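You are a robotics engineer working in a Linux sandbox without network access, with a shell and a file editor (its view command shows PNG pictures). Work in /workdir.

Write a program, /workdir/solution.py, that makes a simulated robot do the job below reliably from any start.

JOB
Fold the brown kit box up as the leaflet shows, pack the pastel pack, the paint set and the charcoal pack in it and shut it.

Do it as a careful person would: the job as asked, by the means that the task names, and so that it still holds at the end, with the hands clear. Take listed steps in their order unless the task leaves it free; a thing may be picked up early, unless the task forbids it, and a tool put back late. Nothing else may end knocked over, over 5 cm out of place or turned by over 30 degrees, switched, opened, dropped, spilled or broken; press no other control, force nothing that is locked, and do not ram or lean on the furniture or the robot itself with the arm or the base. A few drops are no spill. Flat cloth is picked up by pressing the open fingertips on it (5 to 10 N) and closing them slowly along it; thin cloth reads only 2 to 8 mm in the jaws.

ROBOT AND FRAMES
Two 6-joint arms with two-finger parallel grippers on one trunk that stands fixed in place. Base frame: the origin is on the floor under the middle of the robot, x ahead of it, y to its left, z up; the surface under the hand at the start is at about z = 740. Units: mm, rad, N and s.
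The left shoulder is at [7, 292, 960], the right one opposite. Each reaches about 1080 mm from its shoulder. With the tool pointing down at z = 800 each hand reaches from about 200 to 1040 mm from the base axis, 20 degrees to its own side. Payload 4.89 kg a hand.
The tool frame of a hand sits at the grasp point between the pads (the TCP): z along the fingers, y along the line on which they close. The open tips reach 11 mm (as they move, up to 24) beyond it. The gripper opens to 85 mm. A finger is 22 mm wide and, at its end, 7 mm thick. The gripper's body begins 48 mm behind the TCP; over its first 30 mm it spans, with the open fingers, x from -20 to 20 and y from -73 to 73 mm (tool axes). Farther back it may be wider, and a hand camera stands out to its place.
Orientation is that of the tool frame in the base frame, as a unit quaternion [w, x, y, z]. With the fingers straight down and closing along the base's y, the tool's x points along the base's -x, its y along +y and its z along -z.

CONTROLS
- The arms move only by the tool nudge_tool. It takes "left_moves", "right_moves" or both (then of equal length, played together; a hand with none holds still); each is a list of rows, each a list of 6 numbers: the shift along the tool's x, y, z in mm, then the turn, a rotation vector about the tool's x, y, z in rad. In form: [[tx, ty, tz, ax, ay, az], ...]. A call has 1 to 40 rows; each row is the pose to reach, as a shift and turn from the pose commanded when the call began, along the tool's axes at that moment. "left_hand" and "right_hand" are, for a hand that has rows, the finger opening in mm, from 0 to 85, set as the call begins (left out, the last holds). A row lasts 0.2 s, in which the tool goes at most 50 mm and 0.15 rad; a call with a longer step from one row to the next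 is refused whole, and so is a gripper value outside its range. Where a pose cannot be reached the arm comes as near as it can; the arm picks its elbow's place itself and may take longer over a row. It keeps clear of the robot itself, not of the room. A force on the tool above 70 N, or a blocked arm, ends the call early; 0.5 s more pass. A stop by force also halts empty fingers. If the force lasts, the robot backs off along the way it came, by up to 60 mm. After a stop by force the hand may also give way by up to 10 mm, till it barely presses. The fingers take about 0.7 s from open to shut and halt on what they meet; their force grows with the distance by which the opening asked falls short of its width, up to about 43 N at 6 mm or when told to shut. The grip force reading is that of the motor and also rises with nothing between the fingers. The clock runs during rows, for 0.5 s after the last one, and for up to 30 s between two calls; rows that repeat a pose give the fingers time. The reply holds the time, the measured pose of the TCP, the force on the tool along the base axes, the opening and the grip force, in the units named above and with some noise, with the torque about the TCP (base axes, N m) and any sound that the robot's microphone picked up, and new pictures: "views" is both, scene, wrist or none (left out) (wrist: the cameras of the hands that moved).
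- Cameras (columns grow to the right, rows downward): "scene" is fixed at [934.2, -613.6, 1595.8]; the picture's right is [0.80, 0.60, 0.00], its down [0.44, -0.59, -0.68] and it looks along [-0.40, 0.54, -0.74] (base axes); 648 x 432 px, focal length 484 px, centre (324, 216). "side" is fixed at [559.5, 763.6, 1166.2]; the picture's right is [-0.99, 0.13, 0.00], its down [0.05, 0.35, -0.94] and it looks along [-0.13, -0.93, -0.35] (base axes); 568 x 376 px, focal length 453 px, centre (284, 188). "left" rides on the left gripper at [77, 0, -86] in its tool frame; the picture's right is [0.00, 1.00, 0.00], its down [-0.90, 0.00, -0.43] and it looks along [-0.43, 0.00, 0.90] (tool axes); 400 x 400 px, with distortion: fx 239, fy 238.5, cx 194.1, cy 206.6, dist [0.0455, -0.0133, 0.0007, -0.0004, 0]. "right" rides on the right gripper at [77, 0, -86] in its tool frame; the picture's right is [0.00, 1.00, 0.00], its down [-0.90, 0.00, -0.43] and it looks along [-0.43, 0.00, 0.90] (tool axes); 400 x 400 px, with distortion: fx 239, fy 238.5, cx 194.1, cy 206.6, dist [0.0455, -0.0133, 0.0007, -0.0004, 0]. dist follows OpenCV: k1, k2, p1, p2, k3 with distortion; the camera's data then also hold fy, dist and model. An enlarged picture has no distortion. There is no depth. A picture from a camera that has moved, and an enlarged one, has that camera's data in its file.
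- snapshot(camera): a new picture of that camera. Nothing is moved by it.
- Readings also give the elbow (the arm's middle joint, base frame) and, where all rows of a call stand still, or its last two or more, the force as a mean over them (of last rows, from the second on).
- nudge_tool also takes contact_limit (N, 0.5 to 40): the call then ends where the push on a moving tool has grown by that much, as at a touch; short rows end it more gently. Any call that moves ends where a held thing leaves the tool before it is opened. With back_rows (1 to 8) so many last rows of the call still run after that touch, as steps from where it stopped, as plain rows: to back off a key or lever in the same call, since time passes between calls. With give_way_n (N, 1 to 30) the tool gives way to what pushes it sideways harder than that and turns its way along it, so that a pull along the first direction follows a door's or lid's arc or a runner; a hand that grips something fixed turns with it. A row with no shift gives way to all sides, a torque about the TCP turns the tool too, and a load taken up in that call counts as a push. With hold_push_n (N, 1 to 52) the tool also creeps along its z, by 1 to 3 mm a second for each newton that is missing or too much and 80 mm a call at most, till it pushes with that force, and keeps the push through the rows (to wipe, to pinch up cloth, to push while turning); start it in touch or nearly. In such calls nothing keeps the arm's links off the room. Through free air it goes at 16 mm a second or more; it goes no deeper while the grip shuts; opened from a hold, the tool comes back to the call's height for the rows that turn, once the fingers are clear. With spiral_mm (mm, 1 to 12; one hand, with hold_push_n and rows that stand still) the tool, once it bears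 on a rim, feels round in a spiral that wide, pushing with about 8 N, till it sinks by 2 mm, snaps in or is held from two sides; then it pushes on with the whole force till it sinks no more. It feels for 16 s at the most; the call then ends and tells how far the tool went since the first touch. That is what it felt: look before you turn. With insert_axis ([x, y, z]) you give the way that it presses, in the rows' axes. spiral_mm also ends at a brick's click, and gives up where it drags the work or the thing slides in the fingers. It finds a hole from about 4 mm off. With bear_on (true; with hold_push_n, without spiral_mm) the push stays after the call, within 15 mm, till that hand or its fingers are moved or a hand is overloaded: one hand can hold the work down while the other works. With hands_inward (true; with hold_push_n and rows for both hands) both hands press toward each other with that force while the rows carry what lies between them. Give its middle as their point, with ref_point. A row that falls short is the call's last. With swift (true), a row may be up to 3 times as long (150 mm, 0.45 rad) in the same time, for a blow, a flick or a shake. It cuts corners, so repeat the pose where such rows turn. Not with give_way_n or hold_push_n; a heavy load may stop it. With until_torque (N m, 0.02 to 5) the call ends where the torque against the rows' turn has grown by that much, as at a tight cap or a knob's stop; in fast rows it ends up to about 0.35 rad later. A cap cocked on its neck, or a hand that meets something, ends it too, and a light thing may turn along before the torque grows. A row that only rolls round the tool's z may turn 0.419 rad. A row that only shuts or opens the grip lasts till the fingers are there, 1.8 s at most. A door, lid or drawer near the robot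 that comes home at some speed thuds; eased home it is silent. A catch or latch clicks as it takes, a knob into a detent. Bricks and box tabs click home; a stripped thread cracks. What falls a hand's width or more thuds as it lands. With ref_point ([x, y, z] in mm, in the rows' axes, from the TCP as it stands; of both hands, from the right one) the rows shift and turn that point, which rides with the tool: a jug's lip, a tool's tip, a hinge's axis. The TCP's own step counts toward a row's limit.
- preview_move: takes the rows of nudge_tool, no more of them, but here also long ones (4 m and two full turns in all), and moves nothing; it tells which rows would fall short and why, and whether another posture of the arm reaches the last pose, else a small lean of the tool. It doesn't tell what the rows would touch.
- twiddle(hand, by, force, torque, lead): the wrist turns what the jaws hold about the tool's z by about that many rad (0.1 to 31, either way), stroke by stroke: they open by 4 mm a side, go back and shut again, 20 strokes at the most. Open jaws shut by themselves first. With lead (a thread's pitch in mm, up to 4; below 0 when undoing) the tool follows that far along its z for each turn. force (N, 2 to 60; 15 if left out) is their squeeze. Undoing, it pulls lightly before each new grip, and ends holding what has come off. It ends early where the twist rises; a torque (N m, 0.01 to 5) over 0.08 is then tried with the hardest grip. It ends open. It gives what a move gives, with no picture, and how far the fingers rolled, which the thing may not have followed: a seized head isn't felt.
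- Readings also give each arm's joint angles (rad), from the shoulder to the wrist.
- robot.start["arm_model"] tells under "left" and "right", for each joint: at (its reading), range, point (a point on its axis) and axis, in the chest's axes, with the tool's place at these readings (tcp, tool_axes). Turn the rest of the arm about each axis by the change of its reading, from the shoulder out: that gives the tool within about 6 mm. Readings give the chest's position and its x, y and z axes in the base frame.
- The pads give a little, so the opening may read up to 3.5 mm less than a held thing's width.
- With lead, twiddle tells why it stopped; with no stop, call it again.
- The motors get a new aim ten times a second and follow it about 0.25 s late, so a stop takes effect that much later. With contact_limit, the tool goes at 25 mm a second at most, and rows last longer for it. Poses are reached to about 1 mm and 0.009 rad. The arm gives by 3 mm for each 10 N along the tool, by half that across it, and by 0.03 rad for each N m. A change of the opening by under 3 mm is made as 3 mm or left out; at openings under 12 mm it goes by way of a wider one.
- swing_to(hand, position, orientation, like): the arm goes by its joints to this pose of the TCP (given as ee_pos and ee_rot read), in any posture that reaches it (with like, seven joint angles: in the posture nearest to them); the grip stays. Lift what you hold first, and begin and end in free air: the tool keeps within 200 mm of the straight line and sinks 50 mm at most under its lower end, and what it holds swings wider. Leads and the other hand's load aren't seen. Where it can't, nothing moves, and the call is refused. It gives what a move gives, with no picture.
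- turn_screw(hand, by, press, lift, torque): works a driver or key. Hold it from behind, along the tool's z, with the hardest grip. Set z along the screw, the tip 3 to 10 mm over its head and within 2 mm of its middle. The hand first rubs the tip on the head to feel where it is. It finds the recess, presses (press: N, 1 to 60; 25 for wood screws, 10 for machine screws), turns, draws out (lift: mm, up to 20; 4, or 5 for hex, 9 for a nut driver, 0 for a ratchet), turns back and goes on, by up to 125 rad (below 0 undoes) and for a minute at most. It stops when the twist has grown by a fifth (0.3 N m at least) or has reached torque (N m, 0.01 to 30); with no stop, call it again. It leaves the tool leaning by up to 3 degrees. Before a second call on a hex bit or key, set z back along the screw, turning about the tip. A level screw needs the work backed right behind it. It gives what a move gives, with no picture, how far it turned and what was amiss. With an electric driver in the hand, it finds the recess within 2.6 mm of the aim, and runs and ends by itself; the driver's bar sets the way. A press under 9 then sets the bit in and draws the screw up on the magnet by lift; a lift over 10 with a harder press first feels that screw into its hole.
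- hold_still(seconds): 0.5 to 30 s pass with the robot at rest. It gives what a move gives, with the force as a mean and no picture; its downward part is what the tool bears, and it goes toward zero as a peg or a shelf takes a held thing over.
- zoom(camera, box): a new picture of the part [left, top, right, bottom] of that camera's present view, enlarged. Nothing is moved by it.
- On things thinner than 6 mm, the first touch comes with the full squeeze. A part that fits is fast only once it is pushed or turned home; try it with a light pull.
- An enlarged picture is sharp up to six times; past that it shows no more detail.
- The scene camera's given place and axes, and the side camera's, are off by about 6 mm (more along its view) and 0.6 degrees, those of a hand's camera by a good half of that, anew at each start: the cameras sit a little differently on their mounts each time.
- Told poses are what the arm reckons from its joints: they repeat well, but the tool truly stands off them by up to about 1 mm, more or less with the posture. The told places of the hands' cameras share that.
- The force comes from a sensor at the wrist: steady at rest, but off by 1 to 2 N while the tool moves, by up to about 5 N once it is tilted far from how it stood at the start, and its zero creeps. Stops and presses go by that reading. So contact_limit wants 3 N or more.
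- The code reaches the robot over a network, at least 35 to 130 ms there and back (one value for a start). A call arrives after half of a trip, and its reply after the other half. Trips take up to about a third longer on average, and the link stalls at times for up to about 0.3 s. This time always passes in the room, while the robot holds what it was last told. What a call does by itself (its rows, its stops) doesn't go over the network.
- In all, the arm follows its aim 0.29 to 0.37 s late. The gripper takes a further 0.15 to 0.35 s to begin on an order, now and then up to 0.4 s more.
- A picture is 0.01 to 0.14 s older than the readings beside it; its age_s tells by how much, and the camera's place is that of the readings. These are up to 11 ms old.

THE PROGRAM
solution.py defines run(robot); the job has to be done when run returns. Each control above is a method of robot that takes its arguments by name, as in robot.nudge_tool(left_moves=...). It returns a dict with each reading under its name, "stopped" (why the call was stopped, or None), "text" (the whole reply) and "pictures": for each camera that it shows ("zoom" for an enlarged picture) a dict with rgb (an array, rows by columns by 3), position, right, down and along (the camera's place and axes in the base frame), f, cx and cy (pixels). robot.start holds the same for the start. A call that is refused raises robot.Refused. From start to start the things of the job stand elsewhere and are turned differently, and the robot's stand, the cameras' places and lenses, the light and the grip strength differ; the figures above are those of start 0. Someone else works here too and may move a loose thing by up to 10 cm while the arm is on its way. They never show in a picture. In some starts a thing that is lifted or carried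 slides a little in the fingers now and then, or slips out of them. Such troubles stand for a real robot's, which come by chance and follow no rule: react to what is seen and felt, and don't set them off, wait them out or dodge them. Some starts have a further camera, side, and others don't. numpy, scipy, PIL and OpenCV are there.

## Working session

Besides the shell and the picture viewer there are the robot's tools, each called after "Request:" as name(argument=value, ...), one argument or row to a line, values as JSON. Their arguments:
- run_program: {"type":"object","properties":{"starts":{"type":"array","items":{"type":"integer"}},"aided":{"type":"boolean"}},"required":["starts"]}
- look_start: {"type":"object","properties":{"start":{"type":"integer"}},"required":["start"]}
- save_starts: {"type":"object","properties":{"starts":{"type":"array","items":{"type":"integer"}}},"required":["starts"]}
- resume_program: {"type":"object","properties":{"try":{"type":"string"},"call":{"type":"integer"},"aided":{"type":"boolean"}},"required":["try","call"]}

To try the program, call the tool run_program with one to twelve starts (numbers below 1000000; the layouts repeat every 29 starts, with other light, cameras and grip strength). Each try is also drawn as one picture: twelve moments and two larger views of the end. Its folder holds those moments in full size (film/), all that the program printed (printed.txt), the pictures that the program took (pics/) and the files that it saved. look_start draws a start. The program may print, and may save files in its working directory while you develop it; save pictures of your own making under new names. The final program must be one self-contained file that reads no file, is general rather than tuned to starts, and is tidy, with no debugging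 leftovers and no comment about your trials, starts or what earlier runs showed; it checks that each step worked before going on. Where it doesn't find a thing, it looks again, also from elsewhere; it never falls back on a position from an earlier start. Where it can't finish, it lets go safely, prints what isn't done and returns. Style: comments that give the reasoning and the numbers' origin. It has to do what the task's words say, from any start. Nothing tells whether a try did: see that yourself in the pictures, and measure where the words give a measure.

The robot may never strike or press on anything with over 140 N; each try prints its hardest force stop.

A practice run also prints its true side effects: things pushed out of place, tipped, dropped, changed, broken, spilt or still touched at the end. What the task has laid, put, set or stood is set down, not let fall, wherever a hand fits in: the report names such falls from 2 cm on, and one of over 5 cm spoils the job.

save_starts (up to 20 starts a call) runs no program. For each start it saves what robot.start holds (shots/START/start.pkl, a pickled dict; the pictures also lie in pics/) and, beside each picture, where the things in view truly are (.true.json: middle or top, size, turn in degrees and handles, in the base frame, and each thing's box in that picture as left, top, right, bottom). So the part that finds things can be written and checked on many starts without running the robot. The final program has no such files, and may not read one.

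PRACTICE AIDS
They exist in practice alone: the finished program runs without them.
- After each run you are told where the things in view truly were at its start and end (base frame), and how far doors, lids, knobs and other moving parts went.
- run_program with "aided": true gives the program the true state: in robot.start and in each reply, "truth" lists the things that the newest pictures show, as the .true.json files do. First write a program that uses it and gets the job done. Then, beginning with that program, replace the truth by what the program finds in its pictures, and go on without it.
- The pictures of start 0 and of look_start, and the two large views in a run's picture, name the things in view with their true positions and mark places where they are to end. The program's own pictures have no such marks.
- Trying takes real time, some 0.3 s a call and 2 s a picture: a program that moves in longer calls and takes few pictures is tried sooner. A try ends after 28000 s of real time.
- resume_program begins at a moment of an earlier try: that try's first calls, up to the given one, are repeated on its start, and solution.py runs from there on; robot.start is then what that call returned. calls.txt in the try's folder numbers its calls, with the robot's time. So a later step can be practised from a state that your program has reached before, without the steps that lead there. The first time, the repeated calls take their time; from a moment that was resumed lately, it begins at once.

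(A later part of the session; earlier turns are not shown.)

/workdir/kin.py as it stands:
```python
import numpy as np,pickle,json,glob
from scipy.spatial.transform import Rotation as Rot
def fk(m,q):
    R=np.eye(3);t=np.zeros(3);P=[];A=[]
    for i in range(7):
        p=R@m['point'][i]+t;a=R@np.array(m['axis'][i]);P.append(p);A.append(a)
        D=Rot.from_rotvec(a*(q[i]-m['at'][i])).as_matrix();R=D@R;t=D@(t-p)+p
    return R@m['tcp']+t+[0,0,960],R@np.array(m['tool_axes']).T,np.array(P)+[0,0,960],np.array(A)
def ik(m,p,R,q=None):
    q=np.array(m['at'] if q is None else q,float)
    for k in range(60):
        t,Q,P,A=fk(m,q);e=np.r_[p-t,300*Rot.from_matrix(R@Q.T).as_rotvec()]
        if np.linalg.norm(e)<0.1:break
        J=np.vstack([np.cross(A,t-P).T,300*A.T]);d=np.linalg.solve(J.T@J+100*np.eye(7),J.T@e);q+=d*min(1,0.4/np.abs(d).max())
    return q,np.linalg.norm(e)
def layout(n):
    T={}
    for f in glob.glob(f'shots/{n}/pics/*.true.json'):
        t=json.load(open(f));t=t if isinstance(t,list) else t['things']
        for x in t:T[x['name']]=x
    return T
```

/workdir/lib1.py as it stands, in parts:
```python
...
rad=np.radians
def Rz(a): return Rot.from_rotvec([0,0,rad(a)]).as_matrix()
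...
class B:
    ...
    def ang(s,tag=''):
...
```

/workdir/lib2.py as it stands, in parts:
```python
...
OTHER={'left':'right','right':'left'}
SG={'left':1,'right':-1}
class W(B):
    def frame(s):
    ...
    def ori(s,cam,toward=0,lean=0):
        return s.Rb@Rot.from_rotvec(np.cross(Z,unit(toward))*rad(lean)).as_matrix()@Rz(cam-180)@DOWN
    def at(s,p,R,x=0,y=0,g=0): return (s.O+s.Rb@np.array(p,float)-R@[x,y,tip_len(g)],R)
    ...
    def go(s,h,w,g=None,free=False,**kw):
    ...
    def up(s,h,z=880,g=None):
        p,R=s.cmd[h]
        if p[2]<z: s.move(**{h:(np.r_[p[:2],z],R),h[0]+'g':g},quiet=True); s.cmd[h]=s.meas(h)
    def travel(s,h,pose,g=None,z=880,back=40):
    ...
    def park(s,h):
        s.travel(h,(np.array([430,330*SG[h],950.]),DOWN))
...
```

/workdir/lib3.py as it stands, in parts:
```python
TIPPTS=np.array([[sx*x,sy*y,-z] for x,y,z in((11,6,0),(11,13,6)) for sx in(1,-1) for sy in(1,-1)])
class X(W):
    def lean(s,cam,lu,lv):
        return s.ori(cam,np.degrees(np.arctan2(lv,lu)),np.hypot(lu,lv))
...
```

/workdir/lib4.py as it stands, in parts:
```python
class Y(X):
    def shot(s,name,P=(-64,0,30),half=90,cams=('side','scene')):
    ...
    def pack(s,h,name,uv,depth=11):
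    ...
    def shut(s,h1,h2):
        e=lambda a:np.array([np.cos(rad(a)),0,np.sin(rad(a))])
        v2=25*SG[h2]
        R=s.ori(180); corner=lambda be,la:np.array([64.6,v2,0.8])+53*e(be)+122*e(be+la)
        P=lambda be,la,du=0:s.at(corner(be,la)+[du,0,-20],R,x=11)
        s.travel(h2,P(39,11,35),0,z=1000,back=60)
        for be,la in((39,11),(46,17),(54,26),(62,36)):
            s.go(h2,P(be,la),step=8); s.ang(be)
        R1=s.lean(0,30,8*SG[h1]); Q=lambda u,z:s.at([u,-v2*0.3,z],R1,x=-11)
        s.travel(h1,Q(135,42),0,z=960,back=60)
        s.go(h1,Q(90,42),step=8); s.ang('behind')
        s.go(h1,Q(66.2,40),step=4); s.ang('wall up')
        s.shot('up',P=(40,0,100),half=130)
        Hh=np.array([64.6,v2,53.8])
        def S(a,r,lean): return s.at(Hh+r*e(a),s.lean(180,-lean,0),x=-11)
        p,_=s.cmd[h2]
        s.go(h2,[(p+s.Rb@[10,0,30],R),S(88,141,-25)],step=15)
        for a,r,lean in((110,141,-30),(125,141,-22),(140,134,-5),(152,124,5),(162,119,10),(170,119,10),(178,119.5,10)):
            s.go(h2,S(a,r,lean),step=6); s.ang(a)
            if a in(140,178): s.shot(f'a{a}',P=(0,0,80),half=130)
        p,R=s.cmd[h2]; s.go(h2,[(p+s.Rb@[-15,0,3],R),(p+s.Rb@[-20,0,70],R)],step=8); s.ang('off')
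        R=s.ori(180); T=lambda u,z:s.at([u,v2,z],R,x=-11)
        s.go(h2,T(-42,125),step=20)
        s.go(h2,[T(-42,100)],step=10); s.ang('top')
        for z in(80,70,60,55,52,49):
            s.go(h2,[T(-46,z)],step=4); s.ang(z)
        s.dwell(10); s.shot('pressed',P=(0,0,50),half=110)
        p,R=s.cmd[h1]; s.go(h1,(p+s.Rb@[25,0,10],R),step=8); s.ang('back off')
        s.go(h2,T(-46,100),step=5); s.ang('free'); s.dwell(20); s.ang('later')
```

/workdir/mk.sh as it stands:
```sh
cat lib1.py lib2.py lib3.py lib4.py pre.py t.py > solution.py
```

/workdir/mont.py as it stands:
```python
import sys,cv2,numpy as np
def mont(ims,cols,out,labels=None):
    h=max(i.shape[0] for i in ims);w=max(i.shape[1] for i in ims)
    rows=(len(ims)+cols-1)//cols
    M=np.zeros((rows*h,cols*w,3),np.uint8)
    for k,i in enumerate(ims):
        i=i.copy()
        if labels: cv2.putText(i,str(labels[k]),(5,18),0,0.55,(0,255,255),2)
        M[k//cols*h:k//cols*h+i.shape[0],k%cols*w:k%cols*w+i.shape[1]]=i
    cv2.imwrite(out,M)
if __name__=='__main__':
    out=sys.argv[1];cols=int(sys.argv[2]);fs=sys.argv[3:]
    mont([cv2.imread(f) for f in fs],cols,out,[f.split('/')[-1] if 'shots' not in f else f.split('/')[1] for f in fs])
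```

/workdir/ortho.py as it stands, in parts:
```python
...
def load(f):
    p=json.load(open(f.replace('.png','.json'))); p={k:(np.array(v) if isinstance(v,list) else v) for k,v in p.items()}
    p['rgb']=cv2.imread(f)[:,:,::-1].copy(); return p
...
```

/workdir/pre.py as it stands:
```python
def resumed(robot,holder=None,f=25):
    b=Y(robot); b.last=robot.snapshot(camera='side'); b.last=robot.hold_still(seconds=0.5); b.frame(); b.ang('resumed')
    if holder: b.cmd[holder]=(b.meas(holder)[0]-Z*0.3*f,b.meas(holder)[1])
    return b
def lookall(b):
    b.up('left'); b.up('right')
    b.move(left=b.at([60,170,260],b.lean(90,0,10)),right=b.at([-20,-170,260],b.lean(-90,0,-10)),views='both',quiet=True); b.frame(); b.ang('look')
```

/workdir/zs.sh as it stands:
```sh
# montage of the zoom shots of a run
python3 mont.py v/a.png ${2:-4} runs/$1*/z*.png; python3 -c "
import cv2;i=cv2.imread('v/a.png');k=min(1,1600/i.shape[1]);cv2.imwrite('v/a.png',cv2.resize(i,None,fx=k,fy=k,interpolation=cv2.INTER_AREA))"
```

```bash
cd /workdir; cat > arms.py <<'EOF'
from kin import *
M=pickle.load(open('shots/2/start.pkl','rb'))['arm_model']
def caps(h,q,g=0):
    t,R,P,A=fk(M[h],q); x,y,z=R.T
    c=t-z*242                       # wrist centre
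    w2=P[5]; w1=P[4]; n=(w1-w2)/np.linalg.norm(w1-w2); a5=(c-w2)/np.linalg.norm(c-w2)
    el=P[3]; el=el-n*((el-w1)@n); sh=np.array([60,420*(1 if h=='left' else -1),960.])
    return {'fore':(el,w1,42),'w1':(w1-n*15,w2-n*15*0,42),'w1b':(w1-n*60,w1+n*15,42),'w2':(w2-a5*15,c,42),'w3':(c-z*15,t-z*110,42),
            'kn':(t-z*70+y*(50+g*.12),t-z*70-y*(50+g*.12),18),'kn2':(t-z*25+y*(16+g/2),t-z*25-y*(16+g/2),14),'fing':(t+z*12,t-z*90,13+g/4),'cam':(t-z*110+x*30,t+x*80-z*100,22),'box':(t-z*92-x*40,t-z*115-x*40,20),
            'upper':(sh-n*138,el-n*131,56)}
def sd(a,b,c,d):
    s=np.linspace(0,1,25)[:,None]; P=a+(b-a)*s; u=d-c; t=np.clip((P-c)@u/(u@u),0,1)[:,None]; return np.linalg.norm(P-c-t*u,axis=1).min()
def clear(qL,qR,gL=0,gR=0):
    L,R=caps('left',qL,gL),caps('right',qR,gR)
    return min((round(sd(a[0],a[1],b[0],b[1])-a[2]-b[2]),i,j) for i,a in L.items() for j,b in R.items())
def solve(h,p,R):
    # start from a posture whose roll is near the wanted one
    m=M[h]; best=None
    for roll in (-2,0,2):
        q0=np.array(m['at'],float); q0[6]=roll; q,e=ik(m,p,R,q0); q[6]=(q[6]+np.pi)%(2*np.pi)-np.pi
        if e<1 and abs(q[5]-1.57)<1.4: return q,e
        if best is None or e<best[1]: best=(q,e)
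    return best
if __name__=='__main__':
    import re
    for o in pickle.load(open('runs/032_start2/prev.pkl','rb')):
        k=re.search(r'\(row (\d+): ([^;]*); short by ([\d.]+)',o['text'])
        if k and 'other arm' in k.group(2):
            i=int(k.group(1))-1; print(i,k.group(3),[clear(o['qL'],solve('right',*o['P'][j])[0]) for j in (max(i-1,0),i)])
        elif not k: print('free',min(clear(o['qL'],solve('right',*P)[0]) for P in o['P'][::4]))
EOF
python3 arms.py
```

```text
15 4.0 [(-3, 'w3', 'w3'), (-8, 'w3', 'w3')]
free (-44, 'kn', 'w3')
19 5.0 [(-6, 'w3', 'w2'), (-12, 'w3', 'w2')]
17 9.0 [(-7, 'w2', 'w3'), (-13, 'w2', 'w3')]
1 9.0 [(210, 'w2', 'w2'), (-7, 'w3', 'w2')]
22 7.0 [(-4, 'w3', 'w3'), (-10, 'w3', 'w3')]
16 7.0 [(-7, 'w2', 'w2'), (-12, 'w3', 'w2')]
15 6.0 [(-5, 'w2', 'w1'), (-10, 'w3', 'w1')]
22 8.0 [(3, 'w3', 'w2'), (-2, 'w3', 'w2')]
34 7.0 [(-5, 'w3', 'w1'), (-10, 'w3', 'w2')]
free (-17, 'w3', 'cam')
39 8.0 [(-12, 'box', 'w3'), (-18, 'box', 'w3')]
29 5.0 [(-9, 'box', 'box'), (-13, 'box', 'box')]
28 5.0 [(7, 'w2', 'w2'), (2, 'w2', 'w2')]
free (-20, 'box', 'box')
33 6.0 [(-20, 'kn', 'box'), (-26, 'kn', 'box')]
35 4.0 [(-21, 'w3', 'box'), (-27, 'w3', 'box')]
free (-8, 'w3', 'kn')
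free (-14, 'box', 'kn')
free (-22, 'box', 'kn2')
36 3.0 [(-46, 'kn', 'w3'), (-45, 'kn', 'w3')]
17 8.0 [(-3, 'w3', 'w3'), (-9, 'w3', 'w3')]
37 4.0 [(-33, 'kn', 'w3'), (-39, 'kn', 'w3')]
free (-11, 'kn', 'kn')
free (-16, 'kn', 'fing')
free (-33, 'box', 'box')
free (-16, 'kn', 'box')
free (-30, 'kn', 'box')
32 7.0 [(-18, 'box', 'kn'), (-21, 'box', 'w3')]
free (-29, 'w3', 'box')
free (1, 'box', 'w3')
24 6.0 [(-5, 'w3', 'box'), (-11, 'w3', 'box')]
14 6.0 [(4, 'w3', 'w2'), (-2, 'w3', 'w2')]
free (-32, 'box', 'kn')
free (-31, 'kn', 'w3')
free (-13, 'kn', 'w3')
free (-11, 'cam', 'kn')
29 6.0 [(-7, 'w3', 'kn'), (-12, 'w3', 'kn')]
27 8.0 [(-14, 'w3', 'kn'), (-19, 'w3', 'kn')]
37 8.0 [(-38, 'cam', 'box'), (-38, 'cam', 'box')]
free (-32, 'w3', 'kn')
28 5.0 [(-22, 'kn', 'box'), (-22, 'kn', 'box')]
24 6.0 [(-7, 'w3', 'box'), (-11, 'w3', 'box')]
11 8.0 [(-7, 'w3', 'w1'), (-12, 'w3', 'w2')]
32 4.0 [(-15, 'w3', 'box'), (-20, 'w3', 'box')]
38 3.0 [(-27, 'kn', 'w3'), (-30, 'kn', 'w3')]
38 9.0 [(-39, 'cam', 'w3'), (-39, 'cam', 'w3')]
30 6.0 [(-32, 'kn', 'box'), (-32, 'kn', 'box')]
37 7.0 [(-50, 'w3', 'kn'), (-52, 'w3', 'kn')]
18 5.0 [(6, 'w3', 'w2'), (4, 'w3', 'w1')]
33 8.0 [(-23, 'box', 'w3'), (-28, 'box', 'w3')]
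22 4.0 [(-5, 'w3', 'kn'), (-10, 'w3', 'kn')]
16 5.0 [(0, 'w3', 'w3'), (-5, 'w3', 'w3')]
26 8.0 [(0, 'w3', 'w2'), (-4, 'w3', 'w2')]
33 3.0 [(-20, 'box', 'box'), (-26, 'box', 'box')]
free (15, 'fing', 'box')
11 4.0 [(-2, 'w3', 'w2'), (-7, 'w3', 'w2')]
```

```bash
cd /workdir; cat > c1.py <<'EOF'
from arms import *
exec(open('lib1.py').read());exec(open('lib2.py').read());exec(open('lib3.py').read())
b=X.__new__(X)
e=lambda a:np.array([np.cos(rad(a)),0,np.sin(rad(a))])
for n in range(29):
    T=layout(n);t=T['brown kit box'];b.O=np.array(t['centre'][:2]+[740.]);b.yaw=t['yaw']+90;b.Rb=Rz(b.yaw)
    h1='left' if b.yaw>0 else 'right'; h2=OTHER[h1]; sg=SG[h1]; out=[]
    q1,e1=solve(h1,*b.at([66,0,40],b.lean(0,25,30*sg),x=-11))
    Hh=np.array([64.6,-25*sg,53.8])
    for p,R in [b.at([70,-25*sg,150],b.lean(180,0,-12*sg),x=11)]+[b.at(Hh+r*e(a),b.lean(180,-l,-12*sg),x=-11) for a,r,l in((88,141,-20),(110,141,-25),(125,141,-20),(152,124,5),(178,119,10))]:
        q2,e2=solve(h2,p,R); c=clear(*((q1,q2) if sg>0 else (q2,q1))); out.append(f"{c[0]}{'!' if e2>1 or q2[3]>2.84 else ''}({c[1]},{c[2]})")
    print(n,round(b.yaw),q1.round(2).tolist()[3:],round(e1),*out)
EOF
python3 c1.py
```

```text
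0 -35 [2.18, 2.58, 0.89, -2.57] 0 25(fing,kn) 68(fing,kn) 96(fing,box) 113(fing,box) 133(kn2,box) 127(fing,fing)
1 19 [2.2, 2.45, 0.91, -2.76] 0 25(kn,fing) 68(kn,fing) 96(box,fing) 113(box,fing) 133(box,kn2) 127(fing,fing)
2 17 [1.83, 2.49, 0.89, -2.45] 0 25(kn,fing) 68(kn,fing) 96(box,fing) 113(box,fing) 133(box,kn2) 127(fing,fing)
3 31 [2.16, 2.69, 0.89, -2.43] 0 25(kn,fing) 68(kn,fing) 96(box,fing) 113(box,fing) 133(box,kn2) 127(fing,fing)
4 16 [1.93, 2.36, 0.9, -2.7] 0 25(kn,fing) 68(kn,fing) 96(box,fing) 113(box,fing) 133(box,kn2) 127(fing,fing)
5 0 [1.72, 2.02, 0.98, -3.03] 0 25(fing,kn) 68(fing,kn) 89(kn,w2) 103(kn,w2) 133(kn2,box) 127(fing,fing)
6 -6 [1.77, 2.25, 0.91, -2.73] 0 25(fing,kn) 68(fing,kn) 96(fing,box) 113(fing,box) 133(kn2,box) 127(fing,fing)
7 8 [1.79, 2.27, 0.91, -2.72] 0 25(kn,fing) 68(kn,fing) 96(box,fing) 113(box,fing) 133(box,kn2) 127(fing,fing)
8 -20 [1.49, 2.34, 0.89, -2.42] 0 25(fing,kn) 68(fing,kn) 96(fing,box) 113(fing,box) 133(kn2,box) 127(fing,fing)
9 -10 [1.94, 2.37, 0.9, -2.69] 0 25(fing,kn) 68(fing,kn) 96(fing,box) 113(fing,box) 133(kn2,box) 127(fing,fing)
10 -17 [1.74, 2.33, 0.9, -2.61] 0 25(fing,kn) 68(fing,kn) 96(fing,box) 113(fing,box) 133(kn2,box) 127(fing,fing)
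11 21 [1.68, 2.35, 0.89, -2.53] 0 25(kn,fing) 68(kn,fing) 96(box,fing) 113(box,fing) 133(box,kn2) 127(fing,fing)
12 -34 [2.23, 2.44, 0.92, -2.78] 0 25(fing,kn) 68(fing,kn) 96(fing,box) 113(fing,box) 133(kn2,box) 127(fing,fing)
13 13 [2.01, 2.29, 0.93, -2.85] 0 25(kn,fing) 68(kn,fing) 96(box,fing) 113(box,fing) 133(box,kn2) 127(fing,fing)
14 16 [1.95, 2.4, 0.9, -2.65] 0 25(kn,fing) 68(kn,fing) 96(box,fing) 113(box,fing) 133(box,kn2) 127(fing,fing)
15 38 [1.97, 2.77, 0.91, -2.18] 0 25(kn,fing) 68(kn,fing) 96(box,fing) 113(box,fing) 133(box,kn2) 127(fing,fing)
16 35 [2.23, 2.78, 0.89, -2.36] 0 25(kn,fing) 68(kn,fing) 96(box,fing) 113(box,fing) 133(box,kn2) 127(fing,fing)
17 15 [2.02, 2.49, 0.89, -2.58] 0 25(kn,fing) 68(kn,fing) 96(box,fing) 113(box,fing) 133(box,kn2) 127(fing,fing)
18 -6 [2.04, 2.27, 0.94, -2.89] 0 25(fing,kn) 68(fing,kn) 96(fing,box) 113(fing,box) 133(kn2,box) 127(fing,fing)
19 16 [1.87, 2.36, 0.9, -2.65] 0 25(kn,fing) 68(kn,fing) 96(box,fing) 113(box,fing) 133(box,kn2) 127(fing,fing)
20 -27 [2.21, 2.75, 0.89, -2.38] 0 25(fing,kn) 68(fing,kn) 96(fing,box) 113(fing,box) 133(kn2,box) 127(fing,fing)
21 -15 [2.03, 2.32, 0.92, -2.81] 0 25(fing,kn) 68(fing,kn) 96(fing,box) 113(fing,box) 133(kn2,box) 127(fing,fing)
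22 -4 [1.95, 2.2, 0.95, -2.92] 0 25(fing,kn) 68(fing,kn) 96(fing,box) 113(fing,box) 133(kn2,box) 127(fing,fing)
23 -33 [2.19, 2.57, 0.89, -2.6] 0 25(fing,kn) 68(fing,kn) 96(fing,box) 113(fing,box) 133(kn2,box) 127(fing,fing)
24 30 [2.01, 2.61, 0.89, -2.43] 0 25(kn,fing) 68(kn,fing) 96(box,fing) 113(box,fing) 133(box,kn2) 127(fing,fing)
25 12 [1.67, 2.07, 0.95, -2.92] 0 24(kn,fing) 68(kn,fing) 96(box,fing) 113(box,fing) 133(box,kn2) 127(fing,fing)
26 -18 [1.89, 2.36, 0.9, -2.67] 0 25(fing,kn) 68(fing,kn) 96(fing,box) 113(fing,box) 133(kn2,box) 127(fing,fing)
27 31 [2.06, 2.56, 0.89, -2.52] 0 25(kn,fing) 68(kn,fing) 96(box,fing) 113(box,fing) 133(box,kn2) 127(fing,fing)
28 -33 [2.01, 2.52, 0.89, -2.54] 0 25(fing,kn) 68(fing,kn) 96(fing,box) 113(fing,box) 133(kn2,box) 127(fing,fing)
```

```bash
cd /workdir; grep -n " 620\.\| 619\." runs/030_start2/calls.txt
python3 - <<'EOF'
s=open('lib4.py').read()
s=s.replace("v2=25*SG[h2]\n        R=s.ori(180);","v2=25*SG[h2]; l2=12*SG[h2]\n        R=s.lean(180,0,l2);")
s=s.replace("P=lambda be,la,du=0:s.at(corner(be,la)+[du,0,-20],R,x=11)","P=lambda be,la,du=0:s.at(corner(be,la)+[du,0,-20],R,x=11)")
s=s.replace("R1=s.lean(0,30,8*SG[h1]); Q=lambda u,z:s.at([u,-v2*0.3,z],R1,x=-11)","R1=s.lean(15*SG[h1],25,30*SG[h1]); pts=TIPPTS@(s.Rb.T@R1).T; k=pts[:,0].argmin(); print(pts[k]); Q=lambda u,z:s.at(np.array([u,0,z])-pts[k],R1)")
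s=s.replace("s.lean(180,-lean,0),x=-11)\n        p,_","s.lean(180,-lean,l2),x=-11)\n        p,_")
s=s.replace("s.go(h2,S(a,r,lean),step=6); s.ang(a)","s.go(h2,S(a,r,lean),step=6,contact_limit=12); s.ang(a)")
open('lib4.py','w').write(s)
EOF
cat > t.py <<'EOF'
def run(robot):
    b=resumed(robot)
    b.go('left',b.cmd['left'],views='both'); b.frame()
    T=list(b.last['truth'])
    b.park('right')
    b.last['truth']=T; b.pack('left','pastel pack',(2,36))
    b.park('left')
    b.last['truth']=T; b.pack('right','paint set',(2,-35))
    R=b.ori(180)
    b.travel('right',b.at([2,2,14.8],R),0,z=850); b.go('right',[b.at([2,2,14.8],R,g=0)]*4,35); b.ang('spread'); b.up('right',850)
    b.last['truth']=T; b.pack('right','charcoal pack',(2,2),depth=6)
    lookall(b); b.shot('packed',P=(0,0,30),half=110)
    print('t',b.last['time'])
    b.park('left')
    b.shut('left','right')
    lookall(b); b.shot('end',P=(0,0,30),half=110)
EOF
sh mk.sh
```

```text
279:279 620.1 s nudge_tool
280:280 620.2 s zoom
281:281 620.3 s zoom
```

Request:
resume_program(
  try="030_start2",
  call=279,
  aided=true,
)

```text
start 2: the program ran to its end; ended at 802 s after 101 calls; force stops 0; side effects: none; picture: runs/033_start2/film.png
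truly, at the start (base frame, mm): brown kit box middle [425.0, -108.0, 741.0], turned -73.0 degrees; pastel pack middle [359.0, 138.0, 749.0], turned -92.0 degrees; brown kit box inside top [426.0, -108.0, 742.0], turned -73.0 degrees; paint set middle [342.0, -332.0, 748.0], turned 124.0 degrees; charcoal pack middle [499.0, -355.0, 748.0], turned -172.0 degrees; brown kit box left lid wing middle [568.0, 44.0, 741.0], turned to 0.0 degrees (shut 90.0, open 0.0); brown kit box lid middle [595.0, -55.0, 741.0], turned to -0.0 degrees (shut 90.0, open 0.0); brown kit box left back ear middle [478.0, 26.0, 741.0], turned to 0.0 degrees (shut 90.0, open 0.0); brown kit box back wall middle [512.0, -81.0, 741.0], turned to -0.0 degrees (shut 90.0, open 0.0); brown kit box lid flap middle [675.0, -30.0, 741.0], turned to -0.0 degrees (shut 90.0, open 0.0); brown kit box left side middle [391.0, 0.0, 741.0], turned to -0.0 degrees (shut 90.0, open 0.0); brown kit box right lid wing middle [629.0, -152.0, 741.0], turned to 0.0 degrees (shut 90.0, open 0.0); brown kit box right back ear middle [545.0, -188.0, 741.0], turned to 0.0 degrees (shut 90.0, open 0.0); brown kit box right side middle [458.0, -216.0, 741.0], turned to -0.0 degrees (shut 90.0, open 0.0); leaflet middle [860.0, -158.0, 873.0], turned -108.0 degrees; brown kit box left front ear middle [304.0, -28.0, 741.0], turned to -0.0 degrees (shut 90.0, open 0.0)
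truly, at the end (base frame, mm): brown kit box middle [434.0, -99.0, 741.0], turned -72.0 degrees; brown kit box inside top [435.0, -99.0, 742.0], turned -72.0 degrees; paint set middle [454.0, -146.0, 750.0], turned -162.0 degrees; charcoal pack middle [439.0, -104.0, 750.0], turned -163.0 degrees; brown kit box wall top middle [374.0, -118.0, 794.0], turned to 90.4 degrees (shut 90.0, open 0.0); brown kit box lid middle [439.0, -98.0, 794.0], turned to 92.2 degrees (shut 90.0, open 0.0); brown kit box lid flap middle [380.0, -116.0, 771.0], turned to 86.4 degrees (shut 90.0, open 0.0); brown kit box inner wall middle [376.0, -118.0, 768.0], turned to 90.1 degrees (shut 90.0, open 0.0); brown kit box right lid wing middle [457.0, -165.0, 779.0], turned to 131.6 degrees (shut 90.0, open 0.0); brown kit box front wall middle [372.0, -119.0, 768.0], turned to 89.5 degrees (shut 90.0, open 0.0); brown kit box back wall middle [496.0, -79.0, 768.0], turned to 87.8 degrees (shut 90.0, open 0.0); brown kit box right side middle [460.0, -181.0, 768.0], turned to 89.3 degrees (shut 90.0, open 0.0); brown kit box left back ear middle [476.0, -25.0, 768.0], turned to 89.5 degrees (shut 90.0, open 0.0); brown kit box left front ear middle [357.0, -64.0, 768.0], turned to 89.6 degrees (shut 90.0, open 0.0); brown kit box left lid wing middle [412.0, -23.0, 774.0], turned to 99.9 degrees (shut 90.0, open 0.0); brown kit box left side middle [408.0, -17.0, 768.0], turned to 89.3 degrees (shut 90.0, open 0.0)
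truly, parts that move: brown kit box left lid wing turns from 90 (shut) to 0 (open) degrees: 0 at the start, 0 to 100.9 on the way, 99.9 at the end; brown kit box lid turns from 90 (shut) to 0 (open) degrees: -0 at the start, -0 to 92.3 on the way, 92.2 at the end; brown kit box left back ear turns from 90 (shut) to 0 (open) degrees: 0 at the start, 0 to 90 on the way, 89.5 at the end; brown kit box back wall turns from 90 (shut) to 0 (open) degrees: -0 at the start, -0.2 to 90.4 on the way, 87.8 at the end; brown kit box lid flap turns from 90 (shut) to 0 (open) degrees: -0 at the start, -0 to 99.5 on the way, 86.4 at the end; brown kit box left side turns from 90 (shut) to 0 (open) degrees: -0 at the start, -0 to 89.3 on the way, 89.3 at the end; brown kit box right lid wing turns from 90 (shut) to 0 (open) degrees: 0 at the start, 0 to 132.1 on the way, 131.6 at the end; brown kit box right back ear turns from 90 (shut) to 0 (open) degrees: 0 at the start, 0 to 90 on the way, 89.5 at the end
 [-0. -0.  0.]
  46 t716 L [0. 1. 1.] R [-0.  0. -0.] bwall=50
  54 t717 L [0. 1. 1.] R [-0.  0.  0.] bwall=63 lid=14 rbear=88
  62 t719 L [1. 1. 1.] R [-0. -0.  0.] bwall=77 lbear=89 lid=16
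[-11.4   3.9   3.5]
  behind t729 L [ 1.  1. -0.] R [ 0. -0.  0.]
  wall up t731 L [ 1.  1. -0.] R [-0.  0.  0.] brown kit box@[ 420. -104.  741.  -73.    0.] bwall=75 lid=14 charcoal pack@[ 424. -110.  750. -163.    0.] paint set@[ 441. -159.  750. -163.    0.] pastel pack@[ 409.  -62.  751. -162.    0.]
  110 t736 L [0. 1. 0.] R [-0.  1. -0.] bwall=82 lid=19 lidflap=50
  125 t739 L [0. 1. 0.] R [-0.  1.  0.] bwall=89 lid=24 lidflap=64 rbear=90
  140 t741 L [0. 1. 0.] R [-1. -0.  2.] bwall=90 lid=35 lidflap=88
  152 t743 L [0. 0. 0.] R [-1.  0.  1.] brown kit box@[ 425. -102.  741.  -72.    0.] bwall=83 lid=58 charcoal pack@[ 429. -108.  750. -162.    0.] paint set@[ 446. -156.  750. -162.    0.] pastel pack@[ 413.  -60.  751. -161.    0.]
  162 t745 L [ 1.  0. -0.] R [-2. -1.  2.] brown kit box@[ 427. -101.  741.  -71.    0.] bwall=85 lid=66 lidflap=98 charcoal pack@[ 431. -106.  750. -161.    0.] paint set@[ 449. -155.  750. -161.    0.] pastel pack@[ 415.  -59.  751. -161.    0.]
  170 t746 L [1. 0. 0.] R [-2. -2.  1.] lid=72 lidflap=100
  178 t748 L [ 1.  1. -0.] R [-2. -1.  1.] bwall=87 lid=79
  off t751 L [0. 0. 0.] R [-1. -0.  0.] lidflap=95
  top t753 L [0. 0. 0.] R [-0. -0.  0.]
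  80 t755 L [0. 0. 0.] R [-0. -1.  1.] lid=81
   !! right err 4.1 []
  70 t757 L [0. 0. 0.] R [-3. -2. 12.] lid=84 lidflap=94
   !! right err 12.6 []
  60 t758 L [0. 1. 0.] R [-9. -5. 35.] rlidwing=103
   !! right err 16.5 []
  55 t759 L [1. 1. 0.] R [-12.  -7.  46.] rlidwing=105 paint set@[ 450. -153.  750. -161.    0.]
   !! right err 18.6 []
  52 t760 L [1. 1. 0.] R [-13.  -7.  51.] lid=85 rlidwing=107
   !! right err 20.2 []
  49 t761 L [1. 1. 0.] R [-14.  -8.  56.] rlidwing=110 paint set@[ 450. -151.  750. -161.    0.]
  back off t773 L [0. 1. 0.] R [-0. -1. 16.] brown kit box@[ 429. -100.  741.  -71.    0.] innewall=90 lid=92 lidflap=86 rlidwing=132 walltop=91 charcoal pack@[ 433. -106.  750. -161.    0.] paint set@[ 450. -147.  750. -161.    0.]
   !! right err 4.2 []
  free t778 L [ 0.  1. -0.] R [ 0. -1.  0.] brown kit box@[434. -99. 741. -72.   0.] charcoal pack@[ 439. -104.  750. -163.    0.] paint set@[ 454. -146.  750. -162.    0.] pastel pack@[ 424.  -56.  751. -162.    0.]
  later t798 L [ 0.  1. -0.] R [ 0. -1.  0.]
  look t802 L [ 0.  0. -0.] R [ 0. -1.  0.] lfear=90
```

```bash
cd /workdir; head -n 16 runs/033_start2/printed.txt; sh zs.sh 033 4
```

```text
  resumed t621 L [0. 1. 0.] R [-0. -0.  0.] fwall=90 innewall=94 lbear=87 llidwing=101 lside=89 lid=11 lidflap=48 rbear=86 rlidwing=101 rside=89 walltop=85
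  grip 48.0 18.2 t638 L [-1.  1.  2.] R [-0. -1.  0.] bwall=39
  weight pastel pack [ 0.2  0.3 -0.4]
  set t647 L [1. 0. 0.] R [ 0. -1. -0.] pastel pack@[ 423.  -74.  751. -163.    0.]
  placed t649 L [1. 0. 0.] R [-0. -1.  0.]
  grip 51.6 8.0 t662 L [0. 0. 1.] R [-0. -1.  1.]
  weight paint set [-0.1  0.1 -1.2]
  set t671 L [1. 0. 0.] R [-1. -0.  0.] paint set@[ 445. -142.  753. -163.    0.]
  placed t673 L [0. 0. 0.] R [-0. -1. -1.] paint set@[ 445. -142.  750. -163.    0.]
  spread t678 L [1. 0. 0.] R [-0. -1.  1.] brown kit box@[ 429. -101.  741.  -73.    0.] paint set@[ 450. -155.  750. -162.    0.] pastel pack@[ 418.  -59.  751. -163.    0.]
  grip 31.6 10.0 t688 L [0. 1. 0.] R [-0. -0.  1.]
  weight charcoal pack [-0.1 -0.2 -0.3]
  set t696 L [0. 0. 0.] R [-0. -1.  0.] charcoal pack@[ 433. -107.  750. -163.    0.]
  placed t699 L [1. 0. 0.] R [-0. -1. -0.]
  look t703 L [1. 1. 0.] R [-0. -0.  0.]
t 702.6
```

View /workdir/v/a.png

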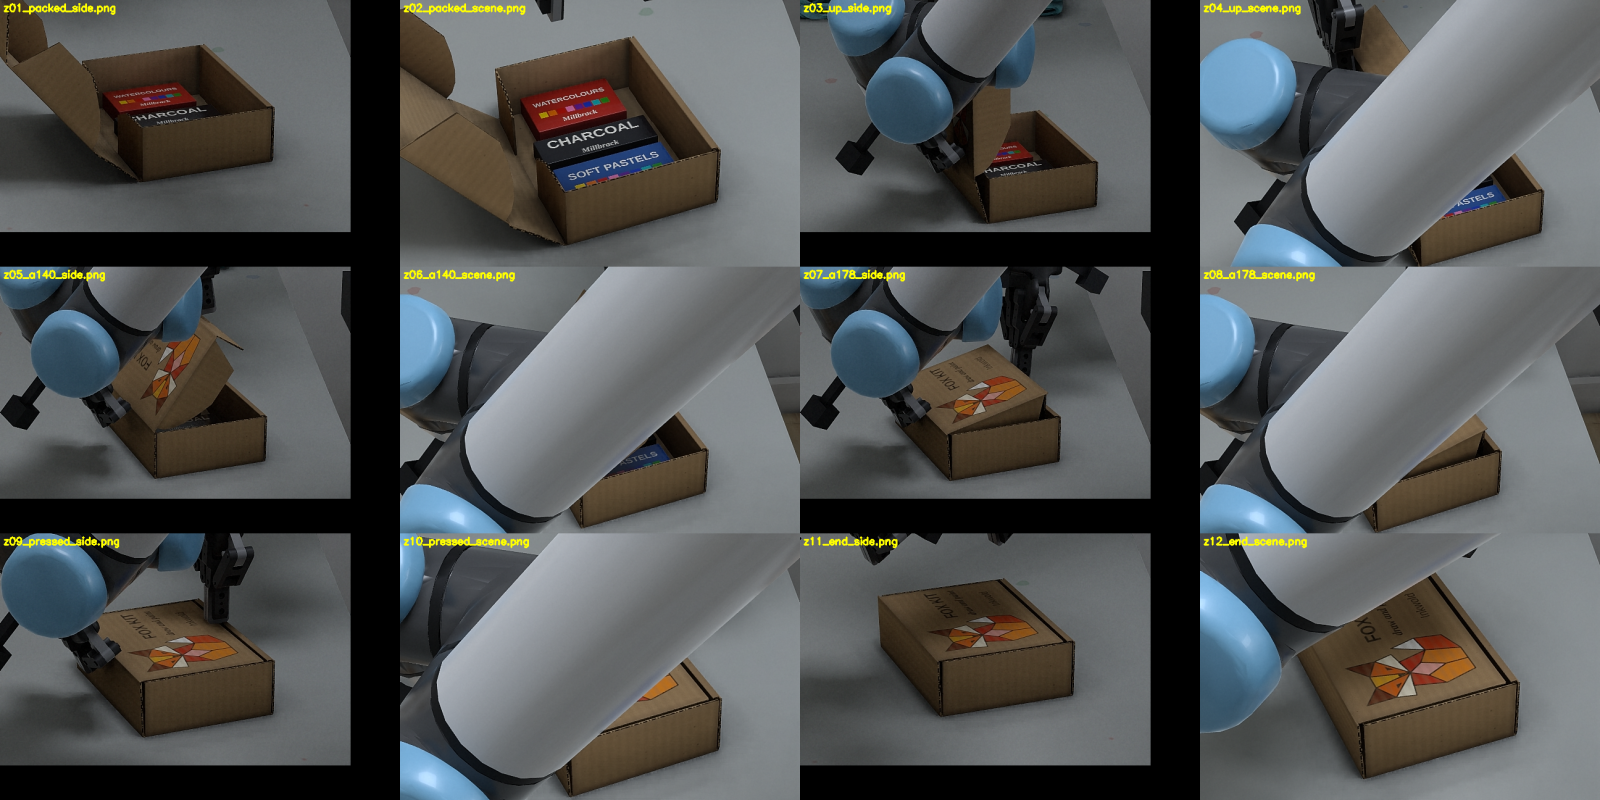

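```bash
cd /workdir; python3 - <<'EOF'
import cv2,glob
from mont import mont
ims=[cv2.resize(cv2.imread(glob.glob(f'shots/{n}/pics/*left.png')[0]),(250,250),interpolation=cv2.INTER_AREA) for n in range(29)]
mont(ims,8,'v/a.png',list(range(29)))
EOF
python3 mont.py v/b.png 4 runs/033_start2/pics/*_left.png runs/033_start2/pics/*_right.png runs/025_start2/pics/{062,142}_{left,right}.png; ls runs/033_start2/pics
```

```text
330_left.json
330_left.png
330_right.json
330_right.png
330_scene.json
330_scene.png
331_side.json
331_side.png
333_left.json
333_left.png
333_scene.json
333_scene.png
383_left.json
383_left.png
383_right.json
383_right.png
383_scene.json
383_scene.png
384_side.json
384_side.png
385_zoom.json
385_zoom.png
386_zoom.json
386_zoom.png
400_zoom.json
400_zoom.png
401_zoom.json
401_zoom.png
407_zoom.json
407_zoom.png
408_zoom.json
408_zoom.png
413_zoom.json
413_zoom.png
414_zoom.json
414_zoom.png
425_zoom.json
425_zoom.png
426_zoom.json
426_zoom.png
433_left.json
433_left.png
433_right.json
433_right.png
433_scene.json
433_scene.png
434_zoom.json
434_zoom.png
435_zoom.json
435_zoom.png
```

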